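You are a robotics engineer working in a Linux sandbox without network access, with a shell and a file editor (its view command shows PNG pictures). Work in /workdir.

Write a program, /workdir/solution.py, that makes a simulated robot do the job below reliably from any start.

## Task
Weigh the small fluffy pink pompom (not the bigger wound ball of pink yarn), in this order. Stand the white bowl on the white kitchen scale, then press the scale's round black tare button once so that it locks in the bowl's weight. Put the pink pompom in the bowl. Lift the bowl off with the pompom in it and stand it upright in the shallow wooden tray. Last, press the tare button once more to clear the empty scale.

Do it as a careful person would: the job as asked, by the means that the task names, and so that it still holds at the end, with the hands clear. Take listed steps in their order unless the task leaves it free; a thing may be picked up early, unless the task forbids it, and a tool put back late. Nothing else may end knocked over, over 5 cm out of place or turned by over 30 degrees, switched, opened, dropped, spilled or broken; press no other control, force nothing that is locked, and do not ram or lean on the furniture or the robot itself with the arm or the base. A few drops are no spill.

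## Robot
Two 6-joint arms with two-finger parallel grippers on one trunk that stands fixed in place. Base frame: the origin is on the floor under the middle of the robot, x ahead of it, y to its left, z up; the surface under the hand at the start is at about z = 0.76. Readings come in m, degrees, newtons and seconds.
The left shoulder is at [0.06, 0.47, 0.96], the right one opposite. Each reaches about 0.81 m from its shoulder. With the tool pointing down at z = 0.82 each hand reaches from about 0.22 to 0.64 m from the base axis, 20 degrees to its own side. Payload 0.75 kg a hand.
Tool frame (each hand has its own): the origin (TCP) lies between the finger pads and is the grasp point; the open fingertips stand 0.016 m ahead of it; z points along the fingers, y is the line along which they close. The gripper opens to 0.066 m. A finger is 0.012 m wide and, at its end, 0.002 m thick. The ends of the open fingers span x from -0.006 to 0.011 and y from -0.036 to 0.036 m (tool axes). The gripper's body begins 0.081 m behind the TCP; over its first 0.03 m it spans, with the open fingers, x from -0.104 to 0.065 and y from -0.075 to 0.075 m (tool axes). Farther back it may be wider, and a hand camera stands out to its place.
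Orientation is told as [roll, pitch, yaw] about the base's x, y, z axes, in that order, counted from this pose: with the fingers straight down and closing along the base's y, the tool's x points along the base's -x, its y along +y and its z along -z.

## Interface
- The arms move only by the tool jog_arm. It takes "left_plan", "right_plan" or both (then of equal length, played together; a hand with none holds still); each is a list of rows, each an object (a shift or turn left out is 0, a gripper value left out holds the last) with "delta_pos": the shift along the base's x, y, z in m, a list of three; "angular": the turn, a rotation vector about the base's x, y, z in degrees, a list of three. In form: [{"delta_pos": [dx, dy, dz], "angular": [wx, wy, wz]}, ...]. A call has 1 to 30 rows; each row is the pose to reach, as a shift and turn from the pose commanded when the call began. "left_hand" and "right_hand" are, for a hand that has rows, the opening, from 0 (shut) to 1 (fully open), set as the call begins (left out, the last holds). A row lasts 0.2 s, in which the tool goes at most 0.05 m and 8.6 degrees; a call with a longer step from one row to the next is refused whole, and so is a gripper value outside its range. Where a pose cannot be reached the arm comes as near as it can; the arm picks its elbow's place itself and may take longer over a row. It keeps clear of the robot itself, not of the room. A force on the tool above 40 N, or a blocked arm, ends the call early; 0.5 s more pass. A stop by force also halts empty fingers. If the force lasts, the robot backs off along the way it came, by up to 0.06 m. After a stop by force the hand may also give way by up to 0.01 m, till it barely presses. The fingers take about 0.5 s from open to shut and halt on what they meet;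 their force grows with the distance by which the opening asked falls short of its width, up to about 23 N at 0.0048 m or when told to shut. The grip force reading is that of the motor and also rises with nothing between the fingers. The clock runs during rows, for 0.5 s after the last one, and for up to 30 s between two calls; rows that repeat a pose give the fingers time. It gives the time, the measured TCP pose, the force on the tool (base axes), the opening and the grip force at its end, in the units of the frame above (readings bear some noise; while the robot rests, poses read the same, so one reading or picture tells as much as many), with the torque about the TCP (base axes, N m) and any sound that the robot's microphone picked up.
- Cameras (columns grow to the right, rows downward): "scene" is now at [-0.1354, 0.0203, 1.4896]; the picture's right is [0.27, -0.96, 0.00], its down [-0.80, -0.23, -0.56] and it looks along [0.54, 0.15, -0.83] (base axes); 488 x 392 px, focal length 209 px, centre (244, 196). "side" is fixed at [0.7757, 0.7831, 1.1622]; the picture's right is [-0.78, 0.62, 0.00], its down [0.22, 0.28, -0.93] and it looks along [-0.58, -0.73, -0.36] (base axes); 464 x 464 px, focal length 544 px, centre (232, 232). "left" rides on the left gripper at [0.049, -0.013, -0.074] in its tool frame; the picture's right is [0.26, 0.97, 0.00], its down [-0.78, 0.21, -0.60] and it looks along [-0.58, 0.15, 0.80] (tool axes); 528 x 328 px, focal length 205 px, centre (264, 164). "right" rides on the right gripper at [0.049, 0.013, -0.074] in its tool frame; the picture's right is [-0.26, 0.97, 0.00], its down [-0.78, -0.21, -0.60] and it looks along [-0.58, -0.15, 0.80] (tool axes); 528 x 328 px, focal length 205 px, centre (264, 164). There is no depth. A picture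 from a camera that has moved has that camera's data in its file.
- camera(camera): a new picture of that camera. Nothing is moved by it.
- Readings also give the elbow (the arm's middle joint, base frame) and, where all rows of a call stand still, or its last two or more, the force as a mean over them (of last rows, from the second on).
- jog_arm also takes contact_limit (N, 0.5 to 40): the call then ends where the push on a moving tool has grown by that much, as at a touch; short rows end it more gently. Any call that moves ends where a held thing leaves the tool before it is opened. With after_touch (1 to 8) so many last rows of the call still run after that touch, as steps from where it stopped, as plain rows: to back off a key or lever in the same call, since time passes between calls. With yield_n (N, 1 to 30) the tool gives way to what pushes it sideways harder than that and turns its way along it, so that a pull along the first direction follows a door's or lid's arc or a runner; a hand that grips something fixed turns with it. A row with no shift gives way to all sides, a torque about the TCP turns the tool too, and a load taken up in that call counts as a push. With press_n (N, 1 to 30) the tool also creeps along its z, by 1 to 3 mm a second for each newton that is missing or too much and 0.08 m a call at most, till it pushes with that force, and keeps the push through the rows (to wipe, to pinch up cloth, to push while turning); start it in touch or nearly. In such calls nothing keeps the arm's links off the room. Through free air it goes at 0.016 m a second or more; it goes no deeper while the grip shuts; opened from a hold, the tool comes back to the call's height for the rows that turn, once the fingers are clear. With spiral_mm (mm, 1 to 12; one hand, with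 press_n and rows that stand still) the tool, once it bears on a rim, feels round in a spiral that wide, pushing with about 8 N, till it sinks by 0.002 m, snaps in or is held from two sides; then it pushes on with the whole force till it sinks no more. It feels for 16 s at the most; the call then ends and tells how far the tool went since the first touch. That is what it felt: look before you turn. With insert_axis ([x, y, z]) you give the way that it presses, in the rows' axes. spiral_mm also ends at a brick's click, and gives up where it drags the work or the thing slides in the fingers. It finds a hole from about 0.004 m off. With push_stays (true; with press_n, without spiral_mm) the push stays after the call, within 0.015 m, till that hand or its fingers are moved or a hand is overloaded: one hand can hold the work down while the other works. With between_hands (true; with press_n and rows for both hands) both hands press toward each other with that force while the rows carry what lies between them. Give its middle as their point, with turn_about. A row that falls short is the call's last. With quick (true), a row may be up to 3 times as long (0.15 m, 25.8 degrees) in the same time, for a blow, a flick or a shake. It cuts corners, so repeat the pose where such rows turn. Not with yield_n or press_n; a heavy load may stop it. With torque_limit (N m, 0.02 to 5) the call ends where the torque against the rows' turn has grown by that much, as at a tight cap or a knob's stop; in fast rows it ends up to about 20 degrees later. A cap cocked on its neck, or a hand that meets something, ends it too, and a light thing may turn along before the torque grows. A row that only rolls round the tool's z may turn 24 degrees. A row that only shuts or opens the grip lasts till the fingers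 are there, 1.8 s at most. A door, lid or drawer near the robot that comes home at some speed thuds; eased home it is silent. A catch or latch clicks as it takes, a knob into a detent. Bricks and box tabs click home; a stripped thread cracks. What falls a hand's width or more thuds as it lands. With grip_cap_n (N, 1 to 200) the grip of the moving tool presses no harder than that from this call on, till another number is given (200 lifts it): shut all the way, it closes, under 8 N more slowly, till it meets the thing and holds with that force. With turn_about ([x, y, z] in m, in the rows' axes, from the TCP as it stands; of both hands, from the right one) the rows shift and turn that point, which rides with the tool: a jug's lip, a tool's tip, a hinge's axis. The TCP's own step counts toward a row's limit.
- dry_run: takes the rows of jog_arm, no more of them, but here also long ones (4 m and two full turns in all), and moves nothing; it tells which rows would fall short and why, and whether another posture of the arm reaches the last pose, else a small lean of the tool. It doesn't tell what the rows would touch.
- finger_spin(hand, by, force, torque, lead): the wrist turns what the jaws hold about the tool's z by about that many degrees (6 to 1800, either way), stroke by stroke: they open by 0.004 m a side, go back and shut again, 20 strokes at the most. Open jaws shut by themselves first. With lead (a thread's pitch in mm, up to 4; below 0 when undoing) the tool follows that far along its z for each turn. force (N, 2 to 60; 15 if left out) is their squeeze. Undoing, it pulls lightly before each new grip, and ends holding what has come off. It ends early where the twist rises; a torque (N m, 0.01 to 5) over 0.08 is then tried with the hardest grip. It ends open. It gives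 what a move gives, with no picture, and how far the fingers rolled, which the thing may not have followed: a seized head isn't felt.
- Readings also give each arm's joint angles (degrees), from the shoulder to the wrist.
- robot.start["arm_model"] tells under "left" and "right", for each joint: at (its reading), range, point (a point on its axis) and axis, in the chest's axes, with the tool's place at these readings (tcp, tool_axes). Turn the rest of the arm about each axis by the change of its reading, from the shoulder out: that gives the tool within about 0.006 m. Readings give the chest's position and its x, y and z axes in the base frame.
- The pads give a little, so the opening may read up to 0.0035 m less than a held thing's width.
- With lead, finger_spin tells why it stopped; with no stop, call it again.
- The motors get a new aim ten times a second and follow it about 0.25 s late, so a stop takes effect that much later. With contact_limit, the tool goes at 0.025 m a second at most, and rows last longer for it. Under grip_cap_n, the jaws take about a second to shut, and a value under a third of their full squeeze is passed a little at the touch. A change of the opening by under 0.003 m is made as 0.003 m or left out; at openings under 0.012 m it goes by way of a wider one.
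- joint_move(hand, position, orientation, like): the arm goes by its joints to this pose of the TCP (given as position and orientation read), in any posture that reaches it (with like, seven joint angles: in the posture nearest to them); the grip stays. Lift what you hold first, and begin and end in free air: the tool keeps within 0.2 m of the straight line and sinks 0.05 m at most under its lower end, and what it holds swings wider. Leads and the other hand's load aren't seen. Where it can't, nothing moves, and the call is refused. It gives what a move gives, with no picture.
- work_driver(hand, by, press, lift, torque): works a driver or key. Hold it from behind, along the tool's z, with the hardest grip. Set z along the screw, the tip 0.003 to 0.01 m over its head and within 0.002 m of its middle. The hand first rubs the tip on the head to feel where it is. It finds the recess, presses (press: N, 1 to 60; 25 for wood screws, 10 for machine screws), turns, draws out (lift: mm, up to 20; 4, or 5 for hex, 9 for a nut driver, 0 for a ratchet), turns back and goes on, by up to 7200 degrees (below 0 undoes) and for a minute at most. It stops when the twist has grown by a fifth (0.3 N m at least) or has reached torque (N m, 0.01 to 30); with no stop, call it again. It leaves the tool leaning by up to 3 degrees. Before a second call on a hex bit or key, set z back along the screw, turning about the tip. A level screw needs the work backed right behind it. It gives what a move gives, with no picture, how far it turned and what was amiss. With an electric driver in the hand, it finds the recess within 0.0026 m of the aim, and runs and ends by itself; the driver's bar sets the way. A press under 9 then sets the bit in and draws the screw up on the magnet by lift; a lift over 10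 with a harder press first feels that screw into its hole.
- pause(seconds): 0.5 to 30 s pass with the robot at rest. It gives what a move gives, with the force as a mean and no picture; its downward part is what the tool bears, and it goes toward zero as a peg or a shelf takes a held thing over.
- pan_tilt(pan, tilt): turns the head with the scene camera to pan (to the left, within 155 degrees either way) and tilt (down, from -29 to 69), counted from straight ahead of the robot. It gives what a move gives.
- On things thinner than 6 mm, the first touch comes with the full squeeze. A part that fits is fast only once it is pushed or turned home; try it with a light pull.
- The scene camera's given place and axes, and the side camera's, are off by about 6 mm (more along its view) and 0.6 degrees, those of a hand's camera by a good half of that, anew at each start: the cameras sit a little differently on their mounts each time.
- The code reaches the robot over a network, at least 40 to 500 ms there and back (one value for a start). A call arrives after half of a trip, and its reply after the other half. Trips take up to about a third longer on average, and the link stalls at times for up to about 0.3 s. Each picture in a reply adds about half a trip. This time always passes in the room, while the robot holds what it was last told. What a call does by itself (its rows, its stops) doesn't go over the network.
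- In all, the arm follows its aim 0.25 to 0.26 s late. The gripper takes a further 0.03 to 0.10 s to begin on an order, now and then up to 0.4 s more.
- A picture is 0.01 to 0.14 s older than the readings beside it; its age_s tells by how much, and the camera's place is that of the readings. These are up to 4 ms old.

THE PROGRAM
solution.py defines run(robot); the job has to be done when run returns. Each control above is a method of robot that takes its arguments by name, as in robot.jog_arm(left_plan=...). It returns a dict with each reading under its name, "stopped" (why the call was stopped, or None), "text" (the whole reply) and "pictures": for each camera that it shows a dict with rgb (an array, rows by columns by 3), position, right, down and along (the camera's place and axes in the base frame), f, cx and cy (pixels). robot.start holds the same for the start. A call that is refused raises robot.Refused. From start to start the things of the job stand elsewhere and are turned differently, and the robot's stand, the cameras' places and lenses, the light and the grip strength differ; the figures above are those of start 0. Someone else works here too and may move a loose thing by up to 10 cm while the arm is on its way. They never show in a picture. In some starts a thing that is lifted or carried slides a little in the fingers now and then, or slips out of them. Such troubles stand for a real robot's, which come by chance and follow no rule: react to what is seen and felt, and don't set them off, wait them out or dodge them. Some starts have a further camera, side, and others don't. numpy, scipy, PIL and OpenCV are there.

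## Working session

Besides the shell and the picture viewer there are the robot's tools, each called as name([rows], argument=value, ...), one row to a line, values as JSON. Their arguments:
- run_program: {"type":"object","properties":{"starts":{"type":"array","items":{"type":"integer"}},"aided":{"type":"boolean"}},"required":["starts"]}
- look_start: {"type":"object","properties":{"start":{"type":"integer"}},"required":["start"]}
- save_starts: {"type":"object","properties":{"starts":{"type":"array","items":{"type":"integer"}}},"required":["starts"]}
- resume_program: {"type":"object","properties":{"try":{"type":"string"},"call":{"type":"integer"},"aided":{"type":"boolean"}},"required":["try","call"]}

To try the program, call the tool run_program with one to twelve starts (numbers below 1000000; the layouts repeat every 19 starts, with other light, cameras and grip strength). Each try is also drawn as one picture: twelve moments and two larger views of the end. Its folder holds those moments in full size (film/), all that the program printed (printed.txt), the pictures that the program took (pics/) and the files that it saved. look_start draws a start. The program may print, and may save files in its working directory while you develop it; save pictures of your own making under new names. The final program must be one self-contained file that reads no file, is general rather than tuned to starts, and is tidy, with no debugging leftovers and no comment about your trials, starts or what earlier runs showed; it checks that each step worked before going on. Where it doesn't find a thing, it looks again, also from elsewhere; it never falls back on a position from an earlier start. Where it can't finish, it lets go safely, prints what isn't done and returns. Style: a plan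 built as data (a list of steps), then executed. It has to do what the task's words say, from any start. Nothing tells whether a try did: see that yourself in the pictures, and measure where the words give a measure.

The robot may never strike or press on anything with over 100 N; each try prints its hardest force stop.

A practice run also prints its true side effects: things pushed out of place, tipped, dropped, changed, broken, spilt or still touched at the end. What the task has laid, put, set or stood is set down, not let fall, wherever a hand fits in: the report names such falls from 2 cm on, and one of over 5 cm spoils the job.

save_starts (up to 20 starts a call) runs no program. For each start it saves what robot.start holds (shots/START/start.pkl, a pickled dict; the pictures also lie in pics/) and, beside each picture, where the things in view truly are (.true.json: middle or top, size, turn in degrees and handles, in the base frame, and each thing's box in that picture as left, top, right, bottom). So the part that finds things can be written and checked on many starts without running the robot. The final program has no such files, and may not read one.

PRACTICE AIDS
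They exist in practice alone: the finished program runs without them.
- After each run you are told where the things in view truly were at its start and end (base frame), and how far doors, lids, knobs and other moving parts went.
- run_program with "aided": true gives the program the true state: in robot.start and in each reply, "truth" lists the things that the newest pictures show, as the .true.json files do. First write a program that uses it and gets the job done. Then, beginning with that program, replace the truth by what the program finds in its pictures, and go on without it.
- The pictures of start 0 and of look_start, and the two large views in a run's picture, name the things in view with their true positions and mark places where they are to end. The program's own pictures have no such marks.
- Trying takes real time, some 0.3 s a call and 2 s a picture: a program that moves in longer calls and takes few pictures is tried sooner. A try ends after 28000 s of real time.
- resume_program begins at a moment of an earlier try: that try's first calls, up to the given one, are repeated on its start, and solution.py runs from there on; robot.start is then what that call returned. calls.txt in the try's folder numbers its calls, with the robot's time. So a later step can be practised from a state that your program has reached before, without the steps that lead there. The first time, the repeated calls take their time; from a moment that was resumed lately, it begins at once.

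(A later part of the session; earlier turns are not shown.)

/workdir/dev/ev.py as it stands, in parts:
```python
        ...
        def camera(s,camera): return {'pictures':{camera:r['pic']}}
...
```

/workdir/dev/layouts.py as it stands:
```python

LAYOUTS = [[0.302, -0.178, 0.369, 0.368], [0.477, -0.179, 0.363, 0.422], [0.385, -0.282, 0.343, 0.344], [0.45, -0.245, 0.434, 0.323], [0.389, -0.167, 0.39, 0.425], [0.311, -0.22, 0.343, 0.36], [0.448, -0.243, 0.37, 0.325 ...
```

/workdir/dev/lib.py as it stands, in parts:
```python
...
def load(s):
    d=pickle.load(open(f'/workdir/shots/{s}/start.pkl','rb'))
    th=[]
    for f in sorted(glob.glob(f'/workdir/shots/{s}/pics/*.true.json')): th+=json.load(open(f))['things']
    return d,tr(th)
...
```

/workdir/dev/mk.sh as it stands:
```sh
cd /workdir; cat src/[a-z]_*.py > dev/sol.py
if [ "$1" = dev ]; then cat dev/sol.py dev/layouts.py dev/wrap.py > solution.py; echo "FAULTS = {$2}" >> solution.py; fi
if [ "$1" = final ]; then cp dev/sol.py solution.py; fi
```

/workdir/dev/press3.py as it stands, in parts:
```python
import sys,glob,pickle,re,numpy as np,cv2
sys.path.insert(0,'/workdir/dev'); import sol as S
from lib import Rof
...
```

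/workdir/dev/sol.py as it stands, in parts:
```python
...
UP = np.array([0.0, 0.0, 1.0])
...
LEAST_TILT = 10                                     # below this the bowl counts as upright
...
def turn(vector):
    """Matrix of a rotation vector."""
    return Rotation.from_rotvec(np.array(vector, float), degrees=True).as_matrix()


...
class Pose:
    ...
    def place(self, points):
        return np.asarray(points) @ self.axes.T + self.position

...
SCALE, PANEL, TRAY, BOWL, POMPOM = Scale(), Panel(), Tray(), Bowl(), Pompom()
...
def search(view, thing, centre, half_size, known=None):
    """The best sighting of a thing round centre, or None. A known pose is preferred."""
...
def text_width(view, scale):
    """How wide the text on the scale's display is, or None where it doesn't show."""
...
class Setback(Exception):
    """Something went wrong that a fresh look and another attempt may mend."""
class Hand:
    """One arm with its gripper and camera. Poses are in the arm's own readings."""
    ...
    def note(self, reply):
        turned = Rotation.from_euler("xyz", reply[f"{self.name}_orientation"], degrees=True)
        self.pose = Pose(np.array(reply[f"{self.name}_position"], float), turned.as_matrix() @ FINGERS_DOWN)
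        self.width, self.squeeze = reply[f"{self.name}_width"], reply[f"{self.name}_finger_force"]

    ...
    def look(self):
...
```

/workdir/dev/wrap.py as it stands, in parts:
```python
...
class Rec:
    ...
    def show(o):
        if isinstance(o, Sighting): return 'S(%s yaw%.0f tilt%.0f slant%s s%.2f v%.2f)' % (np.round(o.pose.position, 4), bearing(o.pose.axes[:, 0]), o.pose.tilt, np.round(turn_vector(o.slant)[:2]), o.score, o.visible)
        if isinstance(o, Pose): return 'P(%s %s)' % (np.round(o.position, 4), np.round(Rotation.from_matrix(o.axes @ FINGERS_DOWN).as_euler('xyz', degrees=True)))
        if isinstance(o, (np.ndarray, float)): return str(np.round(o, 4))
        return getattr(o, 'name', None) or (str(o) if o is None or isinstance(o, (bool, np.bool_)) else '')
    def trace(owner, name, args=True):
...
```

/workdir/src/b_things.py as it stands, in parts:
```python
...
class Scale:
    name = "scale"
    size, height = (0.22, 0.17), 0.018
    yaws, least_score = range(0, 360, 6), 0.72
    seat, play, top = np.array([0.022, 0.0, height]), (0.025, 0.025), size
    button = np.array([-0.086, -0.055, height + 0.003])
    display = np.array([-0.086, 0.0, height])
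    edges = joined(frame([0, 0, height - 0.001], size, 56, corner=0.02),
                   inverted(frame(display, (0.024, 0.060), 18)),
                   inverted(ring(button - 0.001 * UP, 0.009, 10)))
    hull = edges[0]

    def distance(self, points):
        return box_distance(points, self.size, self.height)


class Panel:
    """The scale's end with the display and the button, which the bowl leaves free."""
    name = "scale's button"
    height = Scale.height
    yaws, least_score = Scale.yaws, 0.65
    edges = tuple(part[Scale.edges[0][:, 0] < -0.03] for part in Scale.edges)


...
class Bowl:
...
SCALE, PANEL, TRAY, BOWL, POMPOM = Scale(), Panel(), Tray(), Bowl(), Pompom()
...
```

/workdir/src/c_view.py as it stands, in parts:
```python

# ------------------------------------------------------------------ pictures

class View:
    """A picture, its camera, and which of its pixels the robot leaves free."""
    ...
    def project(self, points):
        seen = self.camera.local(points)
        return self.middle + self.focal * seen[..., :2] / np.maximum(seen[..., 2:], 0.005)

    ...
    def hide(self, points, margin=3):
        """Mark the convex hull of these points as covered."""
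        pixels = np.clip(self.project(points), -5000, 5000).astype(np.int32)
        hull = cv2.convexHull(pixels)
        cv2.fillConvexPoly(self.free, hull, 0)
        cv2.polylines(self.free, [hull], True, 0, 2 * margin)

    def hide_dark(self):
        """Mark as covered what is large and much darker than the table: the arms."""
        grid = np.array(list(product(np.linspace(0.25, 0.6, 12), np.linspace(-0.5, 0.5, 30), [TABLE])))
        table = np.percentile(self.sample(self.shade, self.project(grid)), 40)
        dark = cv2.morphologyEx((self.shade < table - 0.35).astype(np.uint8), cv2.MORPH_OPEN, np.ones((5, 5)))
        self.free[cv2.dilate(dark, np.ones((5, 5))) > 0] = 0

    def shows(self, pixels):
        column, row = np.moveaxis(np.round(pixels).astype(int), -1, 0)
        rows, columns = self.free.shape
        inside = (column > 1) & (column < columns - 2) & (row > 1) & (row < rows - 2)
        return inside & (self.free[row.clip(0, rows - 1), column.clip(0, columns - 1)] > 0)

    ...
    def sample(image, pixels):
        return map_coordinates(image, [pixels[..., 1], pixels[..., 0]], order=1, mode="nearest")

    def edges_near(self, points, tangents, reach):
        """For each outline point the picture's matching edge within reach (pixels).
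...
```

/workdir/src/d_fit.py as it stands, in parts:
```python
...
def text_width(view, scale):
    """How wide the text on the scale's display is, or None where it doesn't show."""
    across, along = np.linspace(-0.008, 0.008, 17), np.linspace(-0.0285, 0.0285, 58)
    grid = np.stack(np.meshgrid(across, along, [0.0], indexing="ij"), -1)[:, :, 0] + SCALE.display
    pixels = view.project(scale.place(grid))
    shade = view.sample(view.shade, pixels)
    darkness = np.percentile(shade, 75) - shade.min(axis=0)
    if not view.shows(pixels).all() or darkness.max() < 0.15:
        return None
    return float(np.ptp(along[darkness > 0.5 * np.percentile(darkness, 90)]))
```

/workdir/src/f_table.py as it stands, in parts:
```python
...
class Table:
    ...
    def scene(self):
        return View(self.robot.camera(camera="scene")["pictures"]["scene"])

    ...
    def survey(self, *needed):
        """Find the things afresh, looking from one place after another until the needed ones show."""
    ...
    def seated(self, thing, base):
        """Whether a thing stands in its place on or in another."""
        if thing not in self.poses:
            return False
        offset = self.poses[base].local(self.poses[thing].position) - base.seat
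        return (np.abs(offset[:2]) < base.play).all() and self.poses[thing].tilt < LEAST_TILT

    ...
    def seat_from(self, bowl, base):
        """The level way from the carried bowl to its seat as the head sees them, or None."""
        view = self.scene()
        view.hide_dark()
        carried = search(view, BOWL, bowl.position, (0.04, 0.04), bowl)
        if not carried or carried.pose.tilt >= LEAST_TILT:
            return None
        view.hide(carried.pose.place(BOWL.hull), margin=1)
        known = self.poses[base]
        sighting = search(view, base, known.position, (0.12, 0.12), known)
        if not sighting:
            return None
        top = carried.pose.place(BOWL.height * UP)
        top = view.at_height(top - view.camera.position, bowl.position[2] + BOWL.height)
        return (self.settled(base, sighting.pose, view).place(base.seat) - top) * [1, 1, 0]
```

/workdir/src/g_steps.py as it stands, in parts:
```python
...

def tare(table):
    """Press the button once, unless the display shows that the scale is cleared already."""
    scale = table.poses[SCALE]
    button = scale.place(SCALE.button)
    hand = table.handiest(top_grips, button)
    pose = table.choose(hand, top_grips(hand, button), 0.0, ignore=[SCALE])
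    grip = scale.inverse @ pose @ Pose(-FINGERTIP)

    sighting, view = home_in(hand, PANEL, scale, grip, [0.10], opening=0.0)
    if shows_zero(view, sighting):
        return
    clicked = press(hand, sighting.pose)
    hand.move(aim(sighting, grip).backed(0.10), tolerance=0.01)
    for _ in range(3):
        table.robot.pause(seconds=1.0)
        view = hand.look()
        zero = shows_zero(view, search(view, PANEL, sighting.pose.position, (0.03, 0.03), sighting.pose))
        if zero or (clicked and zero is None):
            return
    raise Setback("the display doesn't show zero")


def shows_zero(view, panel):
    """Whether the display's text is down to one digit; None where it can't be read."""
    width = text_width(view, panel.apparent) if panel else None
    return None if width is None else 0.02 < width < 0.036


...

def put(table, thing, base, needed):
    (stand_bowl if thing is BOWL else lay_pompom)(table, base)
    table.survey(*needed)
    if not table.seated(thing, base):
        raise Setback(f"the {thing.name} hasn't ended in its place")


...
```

```bash
cd /workdir && grep -n -E "s0\.(6[0-9]|7[0-3]) |None" runs/016_start{115,117,119,120,116}/trace.txt runs/015_start103/trace.txt | grep -v attempt | cut -c1-170; echo; grep -B3 -A22 -m1 "w 0.01[3-9]" runs/016_start119/trace.txt | cut -c1-140; echo; grep -B9 -A12 -m1 "search bowl = None" runs/016_start117/trace.txt | cut -c1-140;  grep -B5 -A5 -m1 "search tray = None" runs/016_start117/trace.txt | cut -c1-140
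```

```text
runs/016_start115/trace.txt:80:    search scale's button = S([0.435  0.0356 0.762 ] yaw-3 tilt0 slant[1. 3.] s0.69 v0.82)
runs/016_start115/trace.txt:182:    search tray = S([0.3584 0.4094 0.758 ] yaw172 tilt0 slant[-0.  0.] s0.68 v0.52)
runs/016_start115/trace.txt:220:    search scale's button = S([0.4333 0.038  0.7626] yaw-3 tilt0 slant[1. 4.] s0.71 v0.78)
runs/016_start117/trace.txt:144:    search bowl = S([ 4.648e-01 -6.000e-04  7.829e-01] yaw-1 tilt0 slant[ 0. -0.] s0.68 v1.00)
runs/016_start117/trace.txt:151:    search bowl = S([0.4654 0.     0.7826] yaw-1 tilt0 slant[ 0. -0.] s0.68 v1.00)
runs/016_start117/trace.txt:193:    search bowl = None
runs/016_start117/trace.txt:194:    seat_from tray = None
runs/016_start119/trace.txt:46:    search bowl = S([0.4479 0.0054 0.8047] yaw0 tilt0 slant[0. 0.] s0.70 v0.86)
runs/016_start119/trace.txt:183:    search tray = S([0.3462 0.3606 0.7617] yaw162 tilt0 slant[0. 0.] s0.71 v0.69)
runs/016_start120/trace.txt:83:    search scale's button = S([ 0.4314 -0.0067  0.7663] yaw-3 tilt0 slant[1. 0.] s0.73 v0.78)
runs/016_start116/trace.txt:44:    search bowl = S([0.4425 0.0178 0.807 ] yaw0 tilt0 slant[0. 0.] s0.72 v0.85)
runs/016_start116/trace.txt:53:    search bowl = S([0.4555 0.0112 0.8126] yaw-0 tilt0 slant[ 0. -0.] s0.67 v0.78)
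runs/016_start116/trace.txt:64:    search bowl = S([0.4436 0.0105 0.81  ] yaw-0 tilt0 slant[ 0. -0.] s0.71 v0.92)
runs/015_start103/trace.txt:46:    search bowl = S([0.4529 0.0185 0.8111] yaw-0 tilt0 slant[ 0. -0.] s0.67 v0.93)

101 PIC left []
    droop left = 0.0
102 t124 l d [-13  31   2] [0 0 3] {} -> [0.4294, 0.0944, 0.8736] F [15.8, -16.1, -6.2] w 0.0097 33  
103 t126 l d [-15  34  -7] [0 1 3] {} -> [0.414, 0.1267, 0.876] F [12.5, -12.5, -7.1] w 0.0175 31  
104 t127 l d [0 0 0] [0 0 0] {'left_hand': 0.0} -> [0.4138, 0.1286, 0.8751] F [10.4, -11.0, -6.5] w 0.009 33  
105 PIC left []
    droop left = 0.0
106 t128 l d [-12  31  -8] [0 0 3] {} -> [0.4018, 0.1596, 0.8666] F [14.9, -11.9, -7.7] w 0.009 33  
107 t130 l d [-15  31   0] [0 0 3] {} -> [0.3882, 0.1905, 0.8697] F [14.2, -11.6, -7.2] w 0.009 33  
108 t131 l d [-15  31  -3] [0 0 2] {} -> [0.3734, 0.2204, 0.8697] F [12.8, -10.1, -8.3] w 0.009 33  
109 t132 l d [-14  32  -3] [0 0 3] {} -> [0.36, 0.2535, 0.8699] F [13.6, -8.8, -7.7] w 0.009 33  
110 t133 l d [-14  30  -3] [0 0 3] {} -> [0.3464, 0.2822, 0.8686] F [13.3, -7.4, -7.8] w 0.009 33  
111 t134 l d [-14  32  -2] [0 0 2] {} -> [0.3341, 0.3133, 0.8696] F [12.7, -7.7, -10.0] w 0.009 33  
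112 t136 l d [-15  32  -3] [0 0 3] {} -> [0.3176, 0.3463, 0.8681] F [11.3, -6.1, -11.0] w 0.009 33  
113 t137 l d [-13  30  -1] [0 0 2] {} -> [0.3075, 0.3757, 0.8692] F [13.1, -5.2, -10.6] w 0.009 33  
114 t138 l d [-16  31  -2] [0 0 3] {} -> [0.2914, 0.4059, 0.8676] F [13.9, -4.7, -9.1] w 0.009 33  
115 PIC left []
    droop left = 0.0035
116 PIC scene []
    search bowl = S([0.3457 0.3593 0.815 ] yaw-0 tilt0 slant[ 0. -0.] s0.87 v0.90)
    search tray = S([0.3462 0.3606 0.7617] yaw162 tilt0 slant[0. 0.] s0.71 v0.69)
    seat_from tray = [-0.0007  0.0004 -0.    ]
117 t140 l d [ -1   0 -40] [0 0 0] {} -> [0.2919, 0.4072, 0.8343] F [0.9, 1.3, 6.1] w 0.009 33  
118 t141 l d [-2  0 -7] [0 1 0] {} -> [0.2879, 0.4075, 0.827] F [-3.3, 3.5, 4.8] w 0.009 33  
119 t146 l d [0 0 0] [0 0 0] {'press_n': 4, 'insert_axis': [0, 0, -1]} -> [0.2907, 0.4065, 0.8208] F [-1.1, 1.9, 8.7] w 0.0088 33  
    lower left = 0.0019

116 t144 l d [-4 33 -3] [0 0 2] {} -> [0.397, 0.22, 0.8731] F [14.2, -10.4, -7.0] w 0.0097 33  
117 t145 l d [-5 33 -2] [0 0 2] {} -> [0.392, 0.253, 0.8738] F [13.3, -8.7, -6.0] w 0.0097 33  
118 t147 l d [-5 32 -2] [0 0 2] {} -> [0.3874, 0.2854, 0.8737] F [13.2, -7.4, -7.6] w 0.0097 33  
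119 t148 l d [-5 32 -2] [0 0 2] {} -> [0.3821, 0.3158, 0.8731] F [13.6, -6.5, -7.4] w 0.0097 33  
120 t149 l d [-5 33 -2] [0 0 2] {} -> [0.3775, 0.349, 0.8716] F [13.6, -4.9, -7.8] w 0.0097 32  
121 t150 l d [-5 32  0] [0 0 2] {} -> [0.3747, 0.3809, 0.8737] F [13.3, -4.7, -9.5] w 0.0097 33  
122 PIC left []
    droop left = 0.0004
123 PIC scene []
    search bowl = None
    seat_from tray = None
124 t153 l d [ -2  -1 -46] [0 1 0] {} -> [0.3736, 0.3815, 0.8377] F [2.6, 0.4, 5.3] w 0.0097 33  
125 t154 l d [-1 -1 -9] [0 2 0] {} -> [0.369, 0.3817, 0.826] F [-10.8, 2.3, 0.2] w 0.0097 33  
126 t159 l d [0 0 0] [0 0 0] {'press_n': 4, 'insert_axis': [0, 0, -1]} -> [0.3718, 0.38, 0.8188] F [-7.8, 3.7, 10.9] w 0.0097 33  
    lower left = 0.0024
127 t162 l d [0 0 0] [0 0 0] {'left_hand': 0.6969696969696969, 'grip_cap_n': 200} -> [0.3719, 0.3798, 0.8188] F [2.9, 1.1, 1.0] w 0.0457 0  
128 t163 l d [-27  25 105] [0 0 0] {} -> [0.344, 0.4034, 0.9135] F [0.6, -1.2, -10.5] w 0.0457 0  
129 t166 l d [-44  17 137] [ 17   7 -40] {'left_hand': 1.0} -> [0.3044, 0.4218, 1.05] F [1.6, -0.3, -8.8] w 0.0658 0  
131 PIC scene []
    search bowl = S([0.4265 0.3319 0.7673] yaw-0 tilt0 slant[ 0. -0.] s0.85 v1.00)
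    search scale = S([ 4.361e-01 -3.000e-04  7.689e-01] yaw1 tilt0 slant[ 0. -0.] s0.91 v1.00)
    search tray = S([0.436  0.3245 0.7703] yaw156 tilt0 slant[ 0. -0.] s0.82 v0.83)
```

```bash
cd /workdir && cat > dev/ov2.py <<'E'
import sys,pickle,re,numpy as np,cv2
sys.path.insert(0,'/workdir/dev'); import sol as S
class R: pass
def view_of(run,n):
    s,log=pickle.load(open('/workdir/runs/%s/rec.pkl'%run,'rb')); cam=log[n-1][1]['camera']
    if cam=='scene': return S.View(log[n-1][2]['pictures']['scene']),None
    rob=R(); rob.start=s; hand=S.Hand(rob,cam)
    hand.note(next(l[2] for l in log[:n][::-1] if l[0]=='jog_arm')); rob.camera=lambda camera: log[n-1][2]
    return hand.look(),hand
def draw(v,edges,pose,k=2):
    im=v.rgb.copy(); im[v.free==0]*=np.float32([1,1,2]); im=cv2.resize(im.clip(0,255).astype(np.uint8),None,fx=k,fy=k,interpolation=cv2.INTER_CUBIC)
    if pose is not None:
        p,t=pose.place(edges[0]),edges[1]@pose.axes.T; w=v.edges_near(p,t,1.3)[2]; px=v.project(p)
        for q,x,sh in zip(px,w,v.shows(px)):
            if sh: cv2.circle(im,tuple(np.round((q+.5)*k-.5).astype(int)),2,(int(255*(1-x)),int(255*x),0),-1)
    return im
E
python3 - <<'E'
import sys,re; sys.path.insert(0,'/workdir/dev'); from ov2 import *
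ims=[]
for run,ln in (('016_start115',80),('016_start120',83)):
    L=open('/workdir/runs/%s/trace.txt'%run).read().split('\n'); n=int(L[ln-2].split()[0])
    m=re.search(r"S\(\[(.*?)\] yaw(\S+)",L[ln-1]); P=S.Pose(np.array(m[1].split(),float),S.turn(float(m[2])*S.UP))
    v,h=view_of(run,n); sg=S.search(v,S.PANEL,P.position,(.02,.02),P); print(sg.score); ims.append(draw(v,S.PANEL.edges,sg.apparent))
cv2.imwrite('/workdir/dev/m1.png',np.vstack(ims)[...,::-1])
v,_=view_of('016_start117',123); v.hide_dark(); cv2.imwrite('/workdir/dev/m2.png',draw(v,None,None,4)[450:1050,400:1300,::-1])
E
```

```text
0.6911122822000223
0.7306319115538705
```

View /workdir/dev/m1.png

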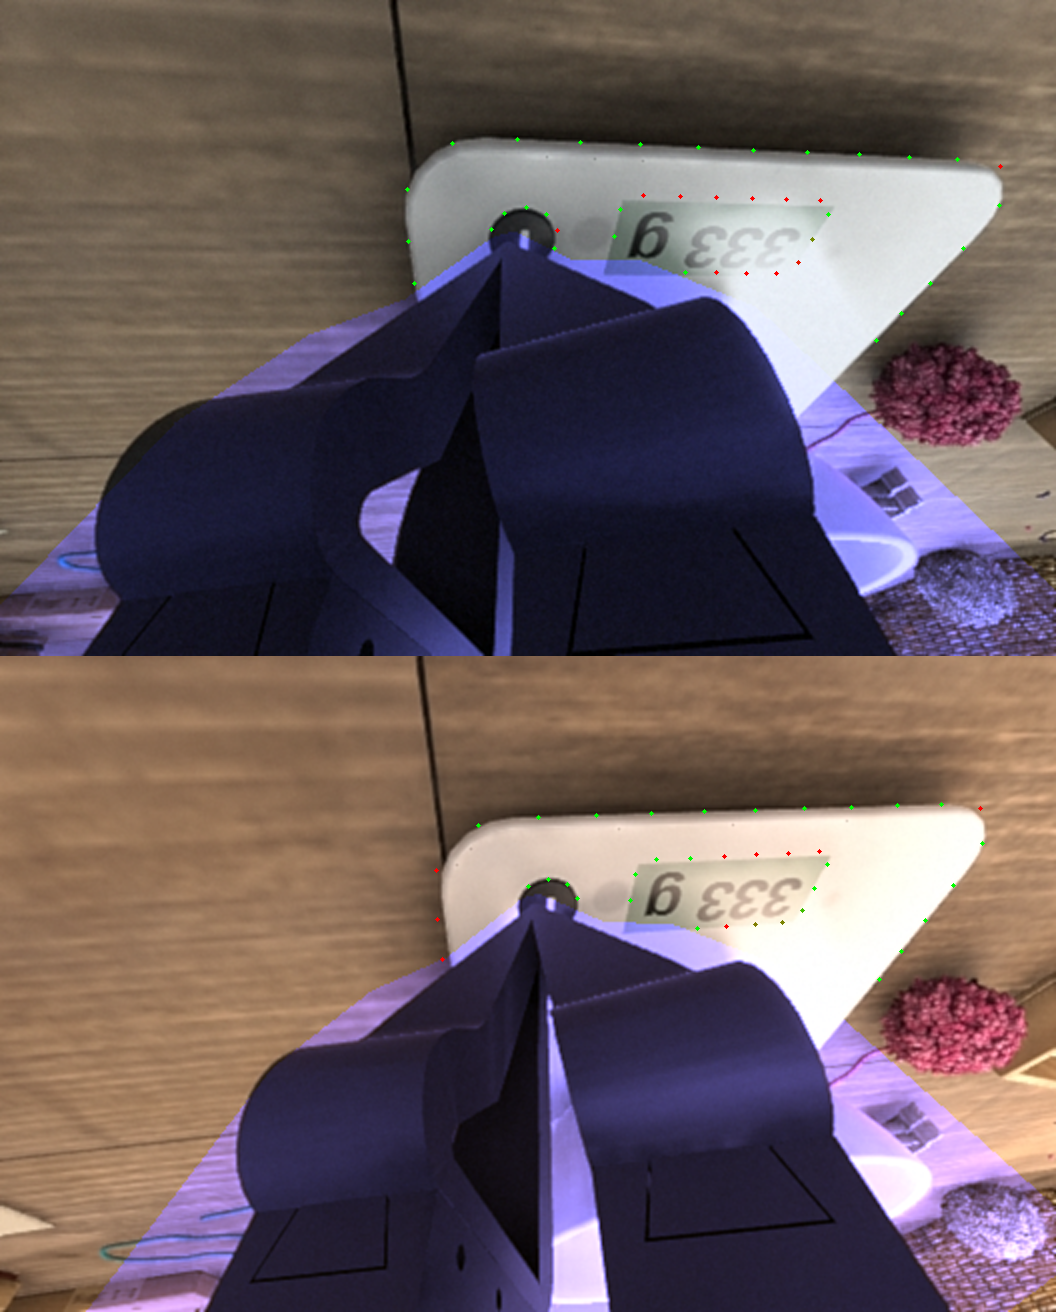

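View /workdir/dev/m2.png

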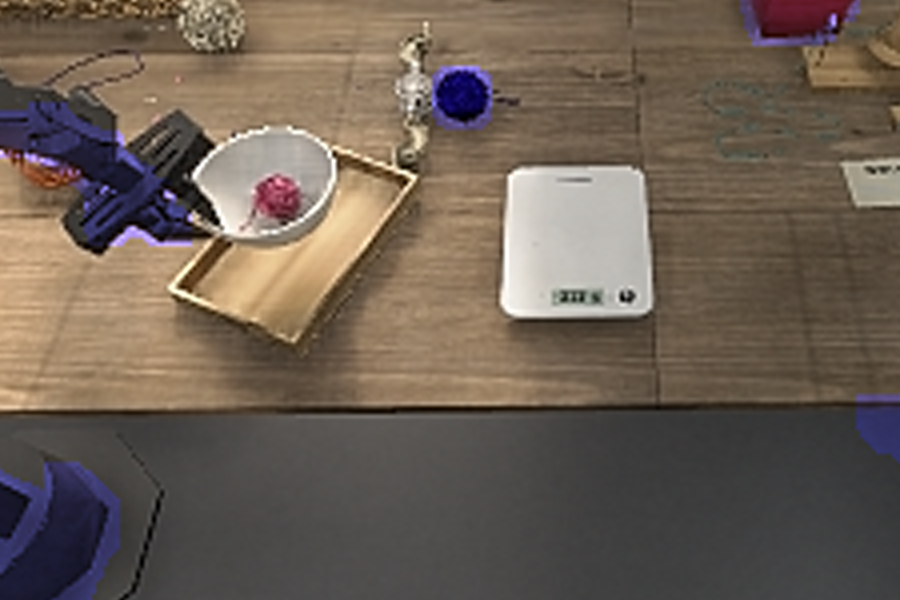

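```bash
cd /workdir && cat > dev/e_panel.py <<'E'
import sys,re,glob; sys.path.insert(0,'/workdir/dev'); from ov2 import *
import ov2
items=[]
for d in sorted(glob.glob('/workdir/runs/01[3456]*')):
    try: s,log=pickle.load(open(d+'/rec.pkl','rb'))
    except Exception: continue
    L=open(d+'/trace.txt').read().split('\n'); H={}
    for i,l in enumerate(L):
        m=re.search(r"search scale's button = S\(\[(.*?)\] yaw(\S+)",l)
        if m and 'PIC' in L[i-1]:
            n=int(L[i-1].split()[0]); cam=log[n-1][1]['camera']
            rob=R(); rob.start=s
            if cam not in H: H[cam]=S.Hand(rob,cam)
            hand=H[cam]; hand.robot=rob
            hand.note(next(x[2] for x in log[:n][::-1] if x[0]=='jog_arm')); rob.camera=lambda camera: log[n-1][2]
            v=hand.look(); P=S.Pose(np.array(m[1].split(),float),S.turn(float(m[2])*S.UP))
            tw=re.search(r'text_width  = (\S+)',L[i+1])
            items.append(dict(run=d.split('/')[-1],n=n,rgb=v.rgb.astype(np.uint8),camera=(v.camera.position,v.camera.axes),f=v.focal,middle=v.middle,free=v.free,pivot=v.pivot,P=(P.position,P.axes),tw=tw and tw[1]))
pickle.dump(items,open('/workdir/dev/panel.pkl','wb')); print(len(items))
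E
python3 dev/e_panel.py; cat > dev/e_panel2.py <<'E'
import sys,pickle,numpy as np; sys.path.insert(0,'/workdir/dev'); import sol as S
from multiprocessing import Pool
items=pickle.load(open('/workdir/dev/panel.pkl','rb'))
def mk(it):
    p,a=it['camera']; v=S.View(dict(rgb=it['rgb'],position=p,right=a[:,0],down=a[:,1],along=a[:,2],f=it['f'],cx=it['middle'][0]+.5,cy=it['middle'][1]+.5)); v.free=it['free']; v.pivot=it['pivot']; return v,S.Pose(*it['P'])
def one(it):
    v,P=mk(it); sg=S.search(v,S.PANEL,P.position,(.02,.02),P)
    if not sg: return None
    p,t=sg.apparent.place(S.PANEL.edges[0]),S.PANEL.edges[1]@sg.apparent.axes.T
    px,n,w=v.edges_near(p,t,5); q=v.project(p); out=np.cross(S.UP,t)
    per=((v.project(p+0.001*out)-q)*n).sum(1); res=((px-q)*n).sum(1)/per; res[w<0.3]=np.nan
    return sg.score,(v.pivot-P.position)[2],res,(sg.apparent.position,sg.apparent.axes),sg.pose.place(S.SCALE.button)
if __name__=='__main__':
    with Pool(8) as p: R=p.map(one,items)
    pickle.dump(R,open('/workdir/dev/panel_fit.pkl','wb'))
    print('none',sum(r is None for r in R)); R=[r for r in R if r]
    h=np.array([r[1] for r in R]); sc=np.array([r[0] for r in R]); res=np.array([r[2] for r in R])
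    for lo,hi in((0,.058),(.058,.08),(.08,.12),(.12,1)): k=(h>lo)&(h<=hi); print(lo,k.sum(),np.round(np.percentile(sc[k],[0,10,50]),2))
    if '-v' in sys.argv:
      for i,(p,t) in enumerate(zip(*S.PANEL.edges)): print(np.round(p*1000,0),np.round(np.cross(S.UP,t)[:2],1),[np.round(np.nanmedian(res[(h>lo)&(h<=hi),i]),1) for lo,hi in((0,.058),(.058,.08),(.12,1))])
E
nproc; time python3 dev/e_panel2.py -v 2>&1 | grep -v -i "warn\|nanmedian" | sed 's/np.float64//g'
```

```text
290
2
none 0
0 36 [0.69 0.8  0.9 ]
0.058 74 [0.82 0.9  0.98]
0.08 36 [0.92 0.96 1.  ]
0.12 144 [0.75 1.   1.  ]
[-42.  85.  17.] [-0. -1.] [(0.3), (0.3), (0.0)]
[-55.  85.  17.] [-0. -1.] [(0.0), (0.0), (0.0)]
[-69.  85.  17.] [-0. -1.] [(0.0), (0.0), (0.0)]
[-83.  85.  17.] [-0. -1.] [(-0.3), (-0.2), (-0.3)]
[-97.  84.  17.] [ 0.4 -0.9] [(0.0), (0.0), (0.0)]
[-109.   72.   17.] [ 0.9 -0.4] [(0.8), (0.3), (0.4)]
[-110.   58.   17.] [ 1. -0.] [(-0.2), (-0.7), (-0.5)]
[-110.   43.   17.] [ 1. -0.] [(-0.2), (-0.7), (-0.5)]
[-110.   29.   17.] [ 1. -0.] [(-0.3), (-0.7), (-0.5)]
[-110.   14.   17.] [ 1. -0.] [(-0.4), (-0.7), (-0.5)]
[-110.    0.   17.] [ 1. -0.] [(-0.4), (-0.5), (-0.5)]
[-110.  -14.   17.] [ 1. -0.] [(-0.3), (-0.5), (-0.3)]
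[-110.  -29.   17.] [ 1. -0.] [(-0.4), (-0.5), (-0.2)]
[-110.  -43.   17.] [ 1. -0.] [(-0.3), (-0.4), (-0.2)]
[-110.  -58.   17.] [ 1. -0.] [(-0.3), (-0.3), (-0.2)]
[-109.  -72.   17.] [0.9 0.4] [(0.0), (0.0), (0.0)]
[-97. -84.  17.] [0.4 0.9] [(0.2), (0.2), (0.2)]
[-83. -85.  17.] [0. 1.] [(0.2), (0.0), (0.0)]
[-69. -85.  17.] [0. 1.] [(0.2), (0.2), (0.0)]
[-55. -85.  17.] [0. 1.] [(nan), (0.2), (0.0)]
[-42. -85.  17.] [0. 1.] [(nan), (0.2), (0.0)]
[-74. -25.  18.] [ 1. -0.] [(0.4), (0.2), (0.0)]
[-74. -15.  18.] [ 1. -0.] [(0.2), (0.2), (0.0)]
[-74.  -5.  18.] [ 1. -0.] [(0.0), (0.0), (0.0)]
[-74.   5.  18.] [ 1. -0.] [(0.1), (0.0), (0.0)]
[-74.  15.  18.] [ 1. -0.] [(0.0), (0.0), (0.0)]
[-74.  25.  18.] [ 1. -0.] [(0.1), (0.0), (0.0)]
[-78.  30.  18.] [0. 1.] [(-0.2), (-0.2), (-0.3)]
[-86.  30.  18.] [0. 1.] [(0.0), (0.0), (0.0)]
[-94.  30.  18.] [0. 1.] [(0.0), (0.0), (0.0)]
[-98.  25.  18.] [-1.  0.] [(-0.8), (-0.4), (-0.5)]
[-98.  15.  18.] [-1.  0.] [(-0.8), (-0.4), (-0.5)]
[-98.   5.  18.] [-1.  0.] [(-0.8), (-0.4), (-0.5)]
[-98.  -5.  18.] [-1.  0.] [(-0.8), (-0.5), (-0.5)]
[-98. -15.  18.] [-1.  0.] [(-0.8), (-0.6), (-0.5)]
[-98. -25.  18.] [-1.  0.] [(-0.8), (-0.6), (-0.5)]
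[-94. -30.  18.] [-0. -1.] [(0.0), (0.0), (0.0)]
[-86. -30.  18.] [-0. -1.] [(0.0), (0.0), (-0.3)]
[-78. -30.  18.] [-0. -1.] [(0.0), (0.0), (0.0)]
[-77. -55.  20.] [ 1. -0.] [(nan), (-0.2), (-0.3)]
[-79. -50.  20.] [0.8 0.6] [(nan), (-0.2), (-0.3)]
[-83. -46.  20.] [0.3 1. ] [(-0.5), (-0.6), (-0.6)]
[-89. -46.  20.] [-0.3  1. ] [(-0.7), (-0.6), (-0.8)]
[-93. -50.  20.] [-0.8  0.6] [(-0.3), (-0.4), (-0.5)]
[-95. -55.  20.] [-1.  0.] [(0.0), (-0.2), (-0.3)]
[-93. -60.  20.] [-0.8 -0.6] [(0.0), (-0.2), (-0.3)]
[-89. -64.  20.] [-0.3 -1. ] [(-0.2), (-0.2), (-0.3)]
[-83. -64.  20.] [ 0.3 -1. ] [(-0.2), (-0.4), (-0.6)]
[-79. -60.  20.] [ 0.8 -0.6] [(nan), (-0.2), (-0.3)]
real	0m59.306s
user	1m55.540s
sys	0m0.744s
```

```bash
cd /workdir && python3 - <<'E'
def sub(p,a,b):
    s=open(p).read(); assert s.count(a)==1,(p,a,s.count(a)); open(p,'w').write(s.replace(a,b))
sub('src/b_things.py','display = np.array([-0.086, 0.0, height])','display = np.array([-0.0855, 0.0, height])')
sub('src/b_things.py','(0.024, 0.060), 18','(0.023, 0.060), 18')
sub('src/b_things.py','0.001 * UP, 0.009, 10','0.001 * UP, 0.0086, 10')
E
bash dev/mk.sh; cp dev/panel_fit.pkl dev/panel_fit0.pkl; python3 dev/e_panel2.py; cat > dev/e_text.py <<'E'
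import sys,pickle,numpy as np,cv2; sys.path.insert(0,'/workdir/dev'); import sol as S
from e_panel2 import items,mk
R=pickle.load(open('/workdir/dev/panel_fit.pkl','rb')); tiles=[]; out=[]
for it,r in zip(items,R):
    if not it['tw'] or it['tw']=='None': continue
    v,_=mk(it); A=S.Pose(*r[3])
    across, along = np.linspace(-0.008, 0.008, 17), np.linspace(-0.0285, 0.0285, 58)
    grid = np.stack(np.meshgrid(across, along, [0.0], indexing="ij"), -1)[:, :, 0] + S.SCALE.display
    sh=v.sample(v.shade,v.project(A.place(grid))); dk=np.percentile(sh,75)-sh.min(0); th=.5*np.percentile(dk,90)
    z=float(it['tw'])<0.036
    left=dk[along>0.008]; far=dk[along>0.016]
    out.append((z,(left.max() if z else far.max())/th,th,S.text_width(v,A),it['run'],it['n'],sh))
for z in (True,False):
    o=sorted([x for x in out if x[0]==z],key=lambda x:x[1]*(-1 if z else 1))
    print(z,len(o),[(round(x[1],2),round(x[2],2),round(x[3],3),x[4]) for x in o[:6]],'widths',np.round(np.percentile([x[3] for x in o],[0,100]),3))
    tiles.append(np.hstack([cv2.resize(np.pad((np.exp(x[6])-20)[::-1,::-1],1).clip(0,255).astype(np.uint8),None,fx=3,fy=3) for x in o[:6]]))
cv2.imwrite('/workdir/dev/m1.png',np.vstack(tiles))
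E
python3 dev/e_text.py | sed 's/np.float[0-9]*//g'
```

```text
none 0
0 36 [0.8  0.91 0.97]
0.058 74 [0.87 0.95 0.98]
0.08 36 [0.92 0.97 1.  ]
0.12 144 [0.74 0.96 0.96]
True 68 [((2.18), (0.38), 0.028, '016_start113'), ((2.16), (0.41), 0.028, '016_start113'), ((2.14), (0.44), 0.028, '015_start107'), ((2.12), (0.34), 0.028, '014_start8'), ((2.12), (0.54), 0.028, '016_start118'), ((2.12), (0.45), 0.028, '016_start109')] widths [0.027 0.029]
False 46 [((1.07), (0.4), 0.047, '016_start115'), ((1.32), (0.33), 0.047, '014_start8'), ((1.33), (0.33), 0.046, '014_start8'), ((1.52), (0.34), 0.047, '014_start8'), ((1.52), (0.42), 0.048, '016_start112'), ((1.56), (0.33), 0.047, '015_start108')] widths [0.046 0.049]
```

View /workdir/dev/m1.png

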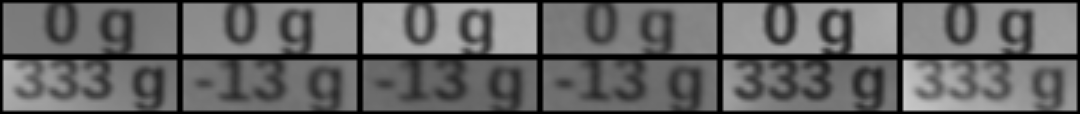

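```bash
cd /workdir && python3 - <<'E'
def sub(p,a,b):
    s=open(p).read(); assert s.count(a)==1,(p,a,s.count(a)); open(p,'w').write(s.replace(a,b))
sub('src/b_things.py','Scale.yaws, 0.65','Scale.yaws, 0.62')
sub('src/d_fit.py','''    """How wide the text on the scale's display is, or None where it doesn't show."""''',
 '''    """How wide the centred text on the display is, judged by its farther end; None if it doesn't show."""''')
sub('src/d_fit.py','''    return float(np.ptp(along[darkness > 0.5 * np.percentile(darkness, 90)]))''',
 '''    return 2 * float(np.abs(along[darkness > 0.5 * np.percentile(darkness, 90)]).max())''')
sub('src/g_steps.py','''    return None if width is None else 0.02 < width < 0.036''','''    return None if width is None else width < 0.039''')
sub('src/f_table.py','''        """The level way from the carried bowl to its seat as the head sees them, or None."""
        view = self.scene()
        view.hide_dark()
        carried = search(view, BOWL, bowl.position, (0.04, 0.04), bowl)
        if not carried or carried.pose.tilt >= LEAST_TILT:
            return None
        view.hide(carried.pose.place(BOWL.hull), margin=1)
''','''        """The level way from the carried bowl to its seat as the head sees it, or None.

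        Where the hand hides too much of the bowl, it is taken to be where the arm holds it.
        """
        view = self.scene()
        view.hide_dark()
        sighting = search(view, BOWL, bowl.position, (0.04, 0.04), bowl)
        carried = sighting.pose if sighting and sighting.pose.tilt < LEAST_TILT else bowl
        view.hide(carried.place(BOWL.hull), margin=1)
''')
sub('src/f_table.py','top = carried.pose.place(BOWL.height * UP)','top = carried.place(BOWL.height * UP)')
sub('src/g_steps.py','''def put(table, thing, base, needed):
    (stand_bowl if thing is BOWL else lay_pompom)(table, base)
    table.survey(*needed)
    if not table.seated(thing, base):
        raise Setback(f"the {thing.name} hasn't ended in its place")
''','''def confirm(table, pairs, needed):
    table.survey(*needed)
    for thing, base in pairs:
        if not table.seated(thing, base):
            raise Setback(f"the {thing.name} isn't in its place")


def put(table, thing, base, needed):
    (stand_bowl if thing is BOWL else lay_pompom)(table, base)
    confirm(table, [(thing, base)], needed)
''')
sub('src/g_steps.py','''        tare(table)
''','''        tare(table)
        confirm(table, step.given, needed)
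''')
E
bash dev/mk.sh; python3 dev/e_text.py | sed 's/np.float[0-9]*//g' | grep -o "widths.*"; python3 - <<'E'
import sys; sys.path.insert(0,'/workdir/dev'); from ov2 import *
v,_=view_of('016_start117',123); v.hide_dark()
g=S.Pose(np.array([0.425,0.328,0.815]))
S.Bowl.least_score=0; sg=S.search(v,S.BOWL,g.position,(.04,.04),g); print(sg)
v.hide(g.place(S.BOWL.hull),margin=1); k=S.Pose(np.array([0.436,0.3245,0.76]),S.turn(156*S.UP)); print(S.search(v,S.TRAY,k.position,(.12,.12),k))
E
```

```text
widths [0.027 0.029]
widths [0.047 0.049]
Sighting(pose=Pose(position=array([0.44562846, 0.33690994, 0.81738127]), axes=array([[ 9.99998954e-01,  1.44649341e-03,  5.01226468e-10],
       [-1.44649341e-03,  9.99998954e-01,  3.61257417e-09],
       [-4.96000379e-10, -3.61329541e-09,  1.00000000e+00]])), apparent=Pose(position=array([0.44563359, 0.33694686, 0.81738128]), axes=array([[ 9.99998951e-01,  1.44647295e-03, -7.53418076e-05],
       [-1.44651366e-03,  9.99998806e-01, -5.43023734e-04],
       [ 7.45562485e-05,  5.43132148e-04,  9.99999850e-01]])), score=np.float64(0.6004550471229184), visible=np.float64(1.0))
Sighting(pose=Pose(position=array([0.43860962, 0.32540999, 0.768109  ]), axes=array([[-9.11331891e-01, -4.11672424e-01,  1.24301483e-08],
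       [ 4.11672424e-01, -9.11331891e-01, -1.86986559e-09],
       [ 1.20977626e-08,  3.41308114e-09,  1.00000000e+00]])), apparent=Pose(position=array([0.43861434, 0.32540928, 0.768109  ]), axes=array([[-9.11331879e-01, -4.11672421e-01, -1.57326542e-04],
       [ 4.11672423e-01, -9.11331891e-01,  2.36666113e-05],
       [-1.53119586e-04, -4.31988615e-05,  9.99999987e-01]])), score=np.float64(0.7847519817763076), visible=np.float64(0.7291666666666666))
```

```bash
cd /workdir && sed -i 's/width < 0.039/width < 0.036/' src/g_steps.py && bash dev/mk.sh dev "" && ls runs/016_start109 && sed -n '1,3p;55,60p' runs/016_start109/calls.txt | cut -c1-250; grep -c click runs/016_start109/calls.txt
```

```text
calls.txt
film
film.png
pics
printed.txt
rec.pkl
solution.py
trace.txt
1 2.4 s jog_arm
2 5.2 s jog_arm
3 6.7 s pan_tilt
55 85.2 s jog_arm
56 85.7 s camera
57 88.1 s jog_arm
58 88.5 s camera
59 90.2 s jog_arm
60 90.6 s camera
0
```

run_program(starts=[1201,2302,3403,4504,5605,6706,7807,8908,10009,11110,12211,13312])

```text
start 1201: the program ran to its end; ended at 203 s after 169 calls; force stops 0; side effects: none; picture: runs/017_start1201/film.png
truly, at the start (base frame, m): cereal bowl middle [0.389, -0.167, 0.794], turned 104.0 degrees; kitchen scale pan top [0.448, 0.05, 0.778], turned -90.0 degrees; kitchen scale tare button middle [0.344, -0.005, 0.779], slid to -0.0 (shut 0.0, open 0.002); pompom middle [0.424, 0.197, 0.78]; bowl top [0.389, -0.167, 0.768], turned 104.0 degrees; wooden tray top [0.39, 0.425, 0.763], turned 75.0 degrees; pompom tie middle [0.479, 0.197, 0.764]; kitchen scale middle [0.43, 0.05, 0.769], turned -90.0 degrees; cream second upper arch middle [0.589, 0.26, 0.781], turned to 168.0 degrees (shut 0.0, open 180.0); wooden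 tray middle [0.39, 0.425, 0.775], turned 75.0 degrees; cream second lower arch middle [0.589, 0.26, 0.772], turned to 168.0 degrees (shut 0.0, open 180.0); pompom middle [0.659, 0.198, 0.786]; pompom maker half middle [0.672, 0.264, 0.785], turned 1.0 degrees; pompom maker middle [0.672, 0.264, 0.768], turned 1.0 degrees; pompom hanging loop middle [0.675, 0.149, 0.765]; short pompom tie middle [0.705, 0.194, 0.763]
truly, at the end (base frame, m): cereal bowl middle [0.396, 0.433, 0.798], turned 95.0 degrees; kitchen scale pan top [0.448, 0.05, 0.778], turned -90.0 degrees; kitchen scale tare button middle [0.344, -0.005, 0.779], slid to -0.0 (shut 0.0, open 0.002); pompom middle [0.396, 0.432, 0.793]; bowl top [0.396, 0.433, 0.772], turned 95.0 degrees; wooden tray top [0.39, 0.425, 0.763], turned 75.0 degrees; pompom tie middle [0.402, 0.428, 0.777]; wooden tray middle [0.39, 0.425, 0.775], turned 75.0 degrees; index card middle [0.525, -0.355, 0.761], turned -87.0 degrees; ink pad middle [0.565, -0.5, 0.768], turned -90.0 degrees; pompom maker half middle [0.55, 0.56, 0.785], turned -78.0 degrees; red first upper arch middle [0.544, 0.555, 0.782], turned to 0.0 degrees (shut 0.0, open 180.0); red first lower arch middle [0.544, 0.555, 0.771], turned to 0.0 degrees (shut 0.0, open 180.0); rubber stamp middle [0.63, -0.395, 0.798], turned -84.0 degrees; cream second upper arch middle [0.589, 0.26, 0.781], turned to 168.0 degrees (shut 0.0, open 180.0); cream second lower arch middle [0.589, 0.26, 0.772], turned to 168.0 degrees (shut 0.0, open 180.0)
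truly, parts that move: kitchen scale tare button slides from 0 (shut) to 2 (open) mm: -0 at the start, -0 to 2 on the way, -0 at the end; cream second upper arch turns from 0 (shut) to 180 (open) degrees: 168 at the start, 168 to 168 on the way, 168 at the end; cream second lower arch turns from 0 (shut) to 180 (open) degrees: 168 at the start, 168 to 168 on the way, 168 at the end; red first upper arch turns from 0 (shut) to 180 (open) degrees: 0 at the start, 0 to 0 on the way, 0 at the end; red first lower arch turns from 0 (shut) to 180 (open) degrees: 0 at the start, 0 to 0 on the way, 0 at the end; yarn winder spindle turns from 0 (shut) to 360 (open) degrees: 0 at the start, 0 to 0 on the way, 0 at the end; orange first upper arch turns from 0 (shut) to 180 (open) degrees: 0 at the start, 0 to 0 on the way, 0 at the end; orange first lower arch turns from 0 (shut) to 180 (open) degrees: 0 at the start, 0 to 0 on the way, 0 at the end
Trying to stand the bowl on the scale: the bowl hangs loose in the fingers.
Done: stand the bowl on the scale.
Done: tare the scale with the bowl on it.
Done: put the pompom in the bowl.
Done: stand the bowl in the tray.
Done: clear the empty scale.

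start 2302: the program ran to its end; ended at 170 s after 139 calls; force stops 0; side effects: none; picture: runs/017_start2302/film.png
truly, at the start (base frame, m): cereal bowl middle [0.45, -0.245, 0.794], turned 177.0 degrees; kitchen scale pan top [0.448, 0.0, 0.778], turned -90.0 degrees; kitchen scale tare button middle [0.344, -0.055, 0.779], slid to -0.0 (shut 0.0, open 0.002); pompom middle [0.424, 0.147, 0.78]; bowl top [0.45, -0.245, 0.768], turned 177.0 degrees; wooden tray top [0.434, 0.323, 0.763], turned 155.0 degrees; kitchen scale middle [0.43, 0.0, 0.769], turned -90.0 degrees; pompom tie middle [0.479, 0.147, 0.764]; wooden tray middle [0.434, 0.323, 0.775], turned 155.0 degrees
truly, at the end (base frame, m): cereal bowl middle [0.433, 0.322, 0.798], turned -163.0 degrees; kitchen scale pan top [0.448, 0.0, 0.778], turned -90.0 degrees; kitchen scale tare button middle [0.344, -0.055, 0.779], slid to -0.0 (shut 0.0, open 0.002); pompom middle [0.437, 0.317, 0.793]; bowl top [0.433, 0.322, 0.772], turned -163.0 degrees; wooden tray top [0.434, 0.323, 0.763], turned 155.0 degrees; pompom tie middle [0.454, 0.339, 0.783]; wooden tray middle [0.434, 0.323, 0.775], turned 155.0 degrees; pompom maker half middle [0.55, 0.51, 0.785], turned -78.0 degrees; red first upper arch middle [0.544, 0.505, 0.782], turned to 0.0 degrees (shut 0.0, open 180.0); index card middle [0.525, -0.405, 0.761], turned -87.0 degrees; red first lower arch middle [0.544, 0.505, 0.771], turned to 0.0 degrees (shut 0.0, open 180.0); red second upper arch middle [0.556, 0.515, 0.782], turned to -0.0 degrees (shut 0.0, open 180.0); pompom maker middle [0.55, 0.51, 0.768], turned -78.0 degrees; ink pad middle [0.565, -0.55, 0.768], turned -90.0 degrees; rubber stamp middle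 [0.63, -0.445, 0.798], turned -84.0 degrees
truly, parts that move: kitchen scale tare button slides from 0 (shut) to 2 (open) mm: -0 at the start, -0 to 2 on the way, -0 at the end; red first upper arch turns from 0 (shut) to 180 (open) degrees: 0 at the start, 0 to 0 on the way, 0 at the end; red first lower arch turns from 0 (shut) to 180 (open) degrees: 0 at the start, 0 to 0 on the way, 0 at the end; red second upper arch turns from 0 (shut) to 180 (open) degrees: -0 at the start, -0 to -0 on the way, -0 at the end; orange first upper arch turns from 0 (shut) to 180 (open) degrees: 0 at the start, 0 to 0 on the way, 0 at the end; yarn winder spindle turns from 0 (shut) to 360 (open) degrees: 0 at the start, 0 to 0 on the way, 0 at the end; yarn winder crank turns from 0 (shut) to 360 (open) degrees: 0 at the start, 0 to 0 on the way, 0 at the end; cream second upper arch turns from 0 (shut) to 180 (open) degrees: 168 at the start, 168 to 168 on the way, 168 at the end
Done: stand the bowl on the scale.
Done: tare the scale with the bowl on it.
Done: put the pompom in the bowl.
Done: stand the bowl in the tray.
Done: clear the empty scale.

start 3403: the program ran to its end; ended at 249 s after 182 calls; force stops 0; side effects: none; picture: runs/017_start3403/film.png
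truly, at the start (base frame, m): cereal bowl middle [0.385, -0.282, 0.794], turned 103.0 degrees; kitchen scale pan top [0.448, 0.0, 0.778], turned -90.0 degrees; kitchen scale tare button middle [0.344, -0.055, 0.779], slid to -0.0 (shut 0.0, open 0.002); pompom middle [0.424, 0.147, 0.78]; bowl top [0.385, -0.282, 0.768], turned 103.0 degrees; wooden tray top [0.343, 0.344, 0.763], turned -84.0 degrees; kitchen scale middle [0.43, 0.0, 0.769], turned -90.0 degrees; pompom tie middle [0.479, 0.147, 0.764]; wooden tray middle [0.343, 0.344, 0.775], turned -84.0 degrees
truly, at the end (base frame, m): cereal bowl middle [0.345, 0.346, 0.798], turned 96.0 degrees; kitchen scale pan top [0.448, 0.0, 0.778], turned -90.0 degrees; kitchen scale tare button middle [0.344, -0.055, 0.779], slid to -0.0 (shut 0.0, open 0.002); pompom middle [0.345, 0.337, 0.793]; bowl top [0.345, 0.346, 0.772], turned 96.0 degrees; wooden tray top [0.343, 0.344, 0.763], turned -84.0 degrees; pompom tie middle [0.37, 0.343, 0.781]; wooden tray middle [0.343, 0.344, 0.775], turned -84.0 degrees; pompom maker half middle [0.55, 0.51, 0.785], turned -78.0 degrees; red first upper arch middle [0.544, 0.505, 0.782], turned to 0.0 degrees (shut 0.0, open 180.0); index card middle [0.525, -0.405, 0.761], turned -87.0 degrees; red first lower arch middle [0.544, 0.505, 0.771], turned to 0.0 degrees (shut 0.0, open 180.0); red second upper arch middle [0.556, 0.515, 0.782], turned to -0.0 degrees (shut 0.0, open 180.0); pompom maker middle [0.55, 0.51, 0.768], turned -78.0 degrees; ink pad middle [0.565, -0.55, 0.768], turned -90.0 degrees; rubber stamp middle [0.63, -0.445, 0.798], turned -84.0 degrees
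truly, parts that move: kitchen scale tare button slides from 0 (shut) to 2 (open) mm: -0 at the start, -0 to 1.9 on the way, -0 at the end; red first upper arch turns from 0 (shut) to 180 (open) degrees: 0 at the start, 0 to 0 on the way, 0 at the end; red first lower arch turns from 0 (shut) to 180 (open) degrees: 0 at the start, 0 to 0 on the way, 0 at the end; orange first upper arch turns from 0 (shut) to 180 (open) degrees: 0 at the start, 0 to 0 on the way, 0 at the end; yarn winder spindle turns from 0 (shut) to 360 (open) degrees: 0 at the start, 0 to 0 on the way, 0 at the end; yarn winder crank turns from 0 (shut) to 360 (open) degrees: 0 at the start, 0 to 0 on the way, 0 at the end; cream second upper arch turns from 0 (shut) to 180 (open) degrees: 168 at the start, 168 to 168 on the way, 168 at the end; cream second lower arch turns from 0 (shut) to 180 (open) degrees: 168 at the start, 168 to 168 on the way, 168 at the end
Trying to stand the bowl on the scale: the bowl hangs loose in the fingers.
Done: stand the bowl on the scale.
Done: tare the scale with the bowl on it.
Done: put the pompom in the bowl.
Done: stand the bowl in the tray.
Done: clear the empty scale.

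start 4504: the program ran to its end; ended at 184 s after 155 calls; force stops 0; side effects: none; picture: runs/017_start4504/film.png
truly, at the start (base frame, m): cereal bowl middle [0.477, -0.179, 0.794], turned -10.0 degrees; kitchen scale pan top [0.448, 0.05, 0.778], turned -90.0 degrees; kitchen scale tare button middle [0.344, -0.005, 0.779], slid to -0.0 (shut 0.0, open 0.002); pompom middle [0.424, 0.197, 0.78]; bowl top [0.477, -0.179, 0.768], turned -10.0 degrees; wooden tray top [0.363, 0.422, 0.763], turned 172.0 degrees; pompom tie middle [0.479, 0.197, 0.764]; kitchen scale middle [0.43, 0.05, 0.769], turned -90.0 degrees; wooden tray middle [0.363, 0.422, 0.775], turned 172.0 degrees; cream second upper arch middle [0.589, 0.26, 0.781], turned to 168.0 degrees (shut 0.0, open 180.0); cream second lower arch middle [0.589, 0.26, 0.772], turned to 168.0 degrees (shut 0.0, open 180.0); pompom middle [0.659, 0.198, 0.786]; pompom maker half middle [0.672, 0.264, 0.785], turned 1.0 degrees; pompom maker middle [0.672, 0.264, 0.768], turned 1.0 degrees; index card middle [0.525, -0.355, 0.761], turned -87.0 degrees; pompom hanging loop middle [0.675, 0.149, 0.765]
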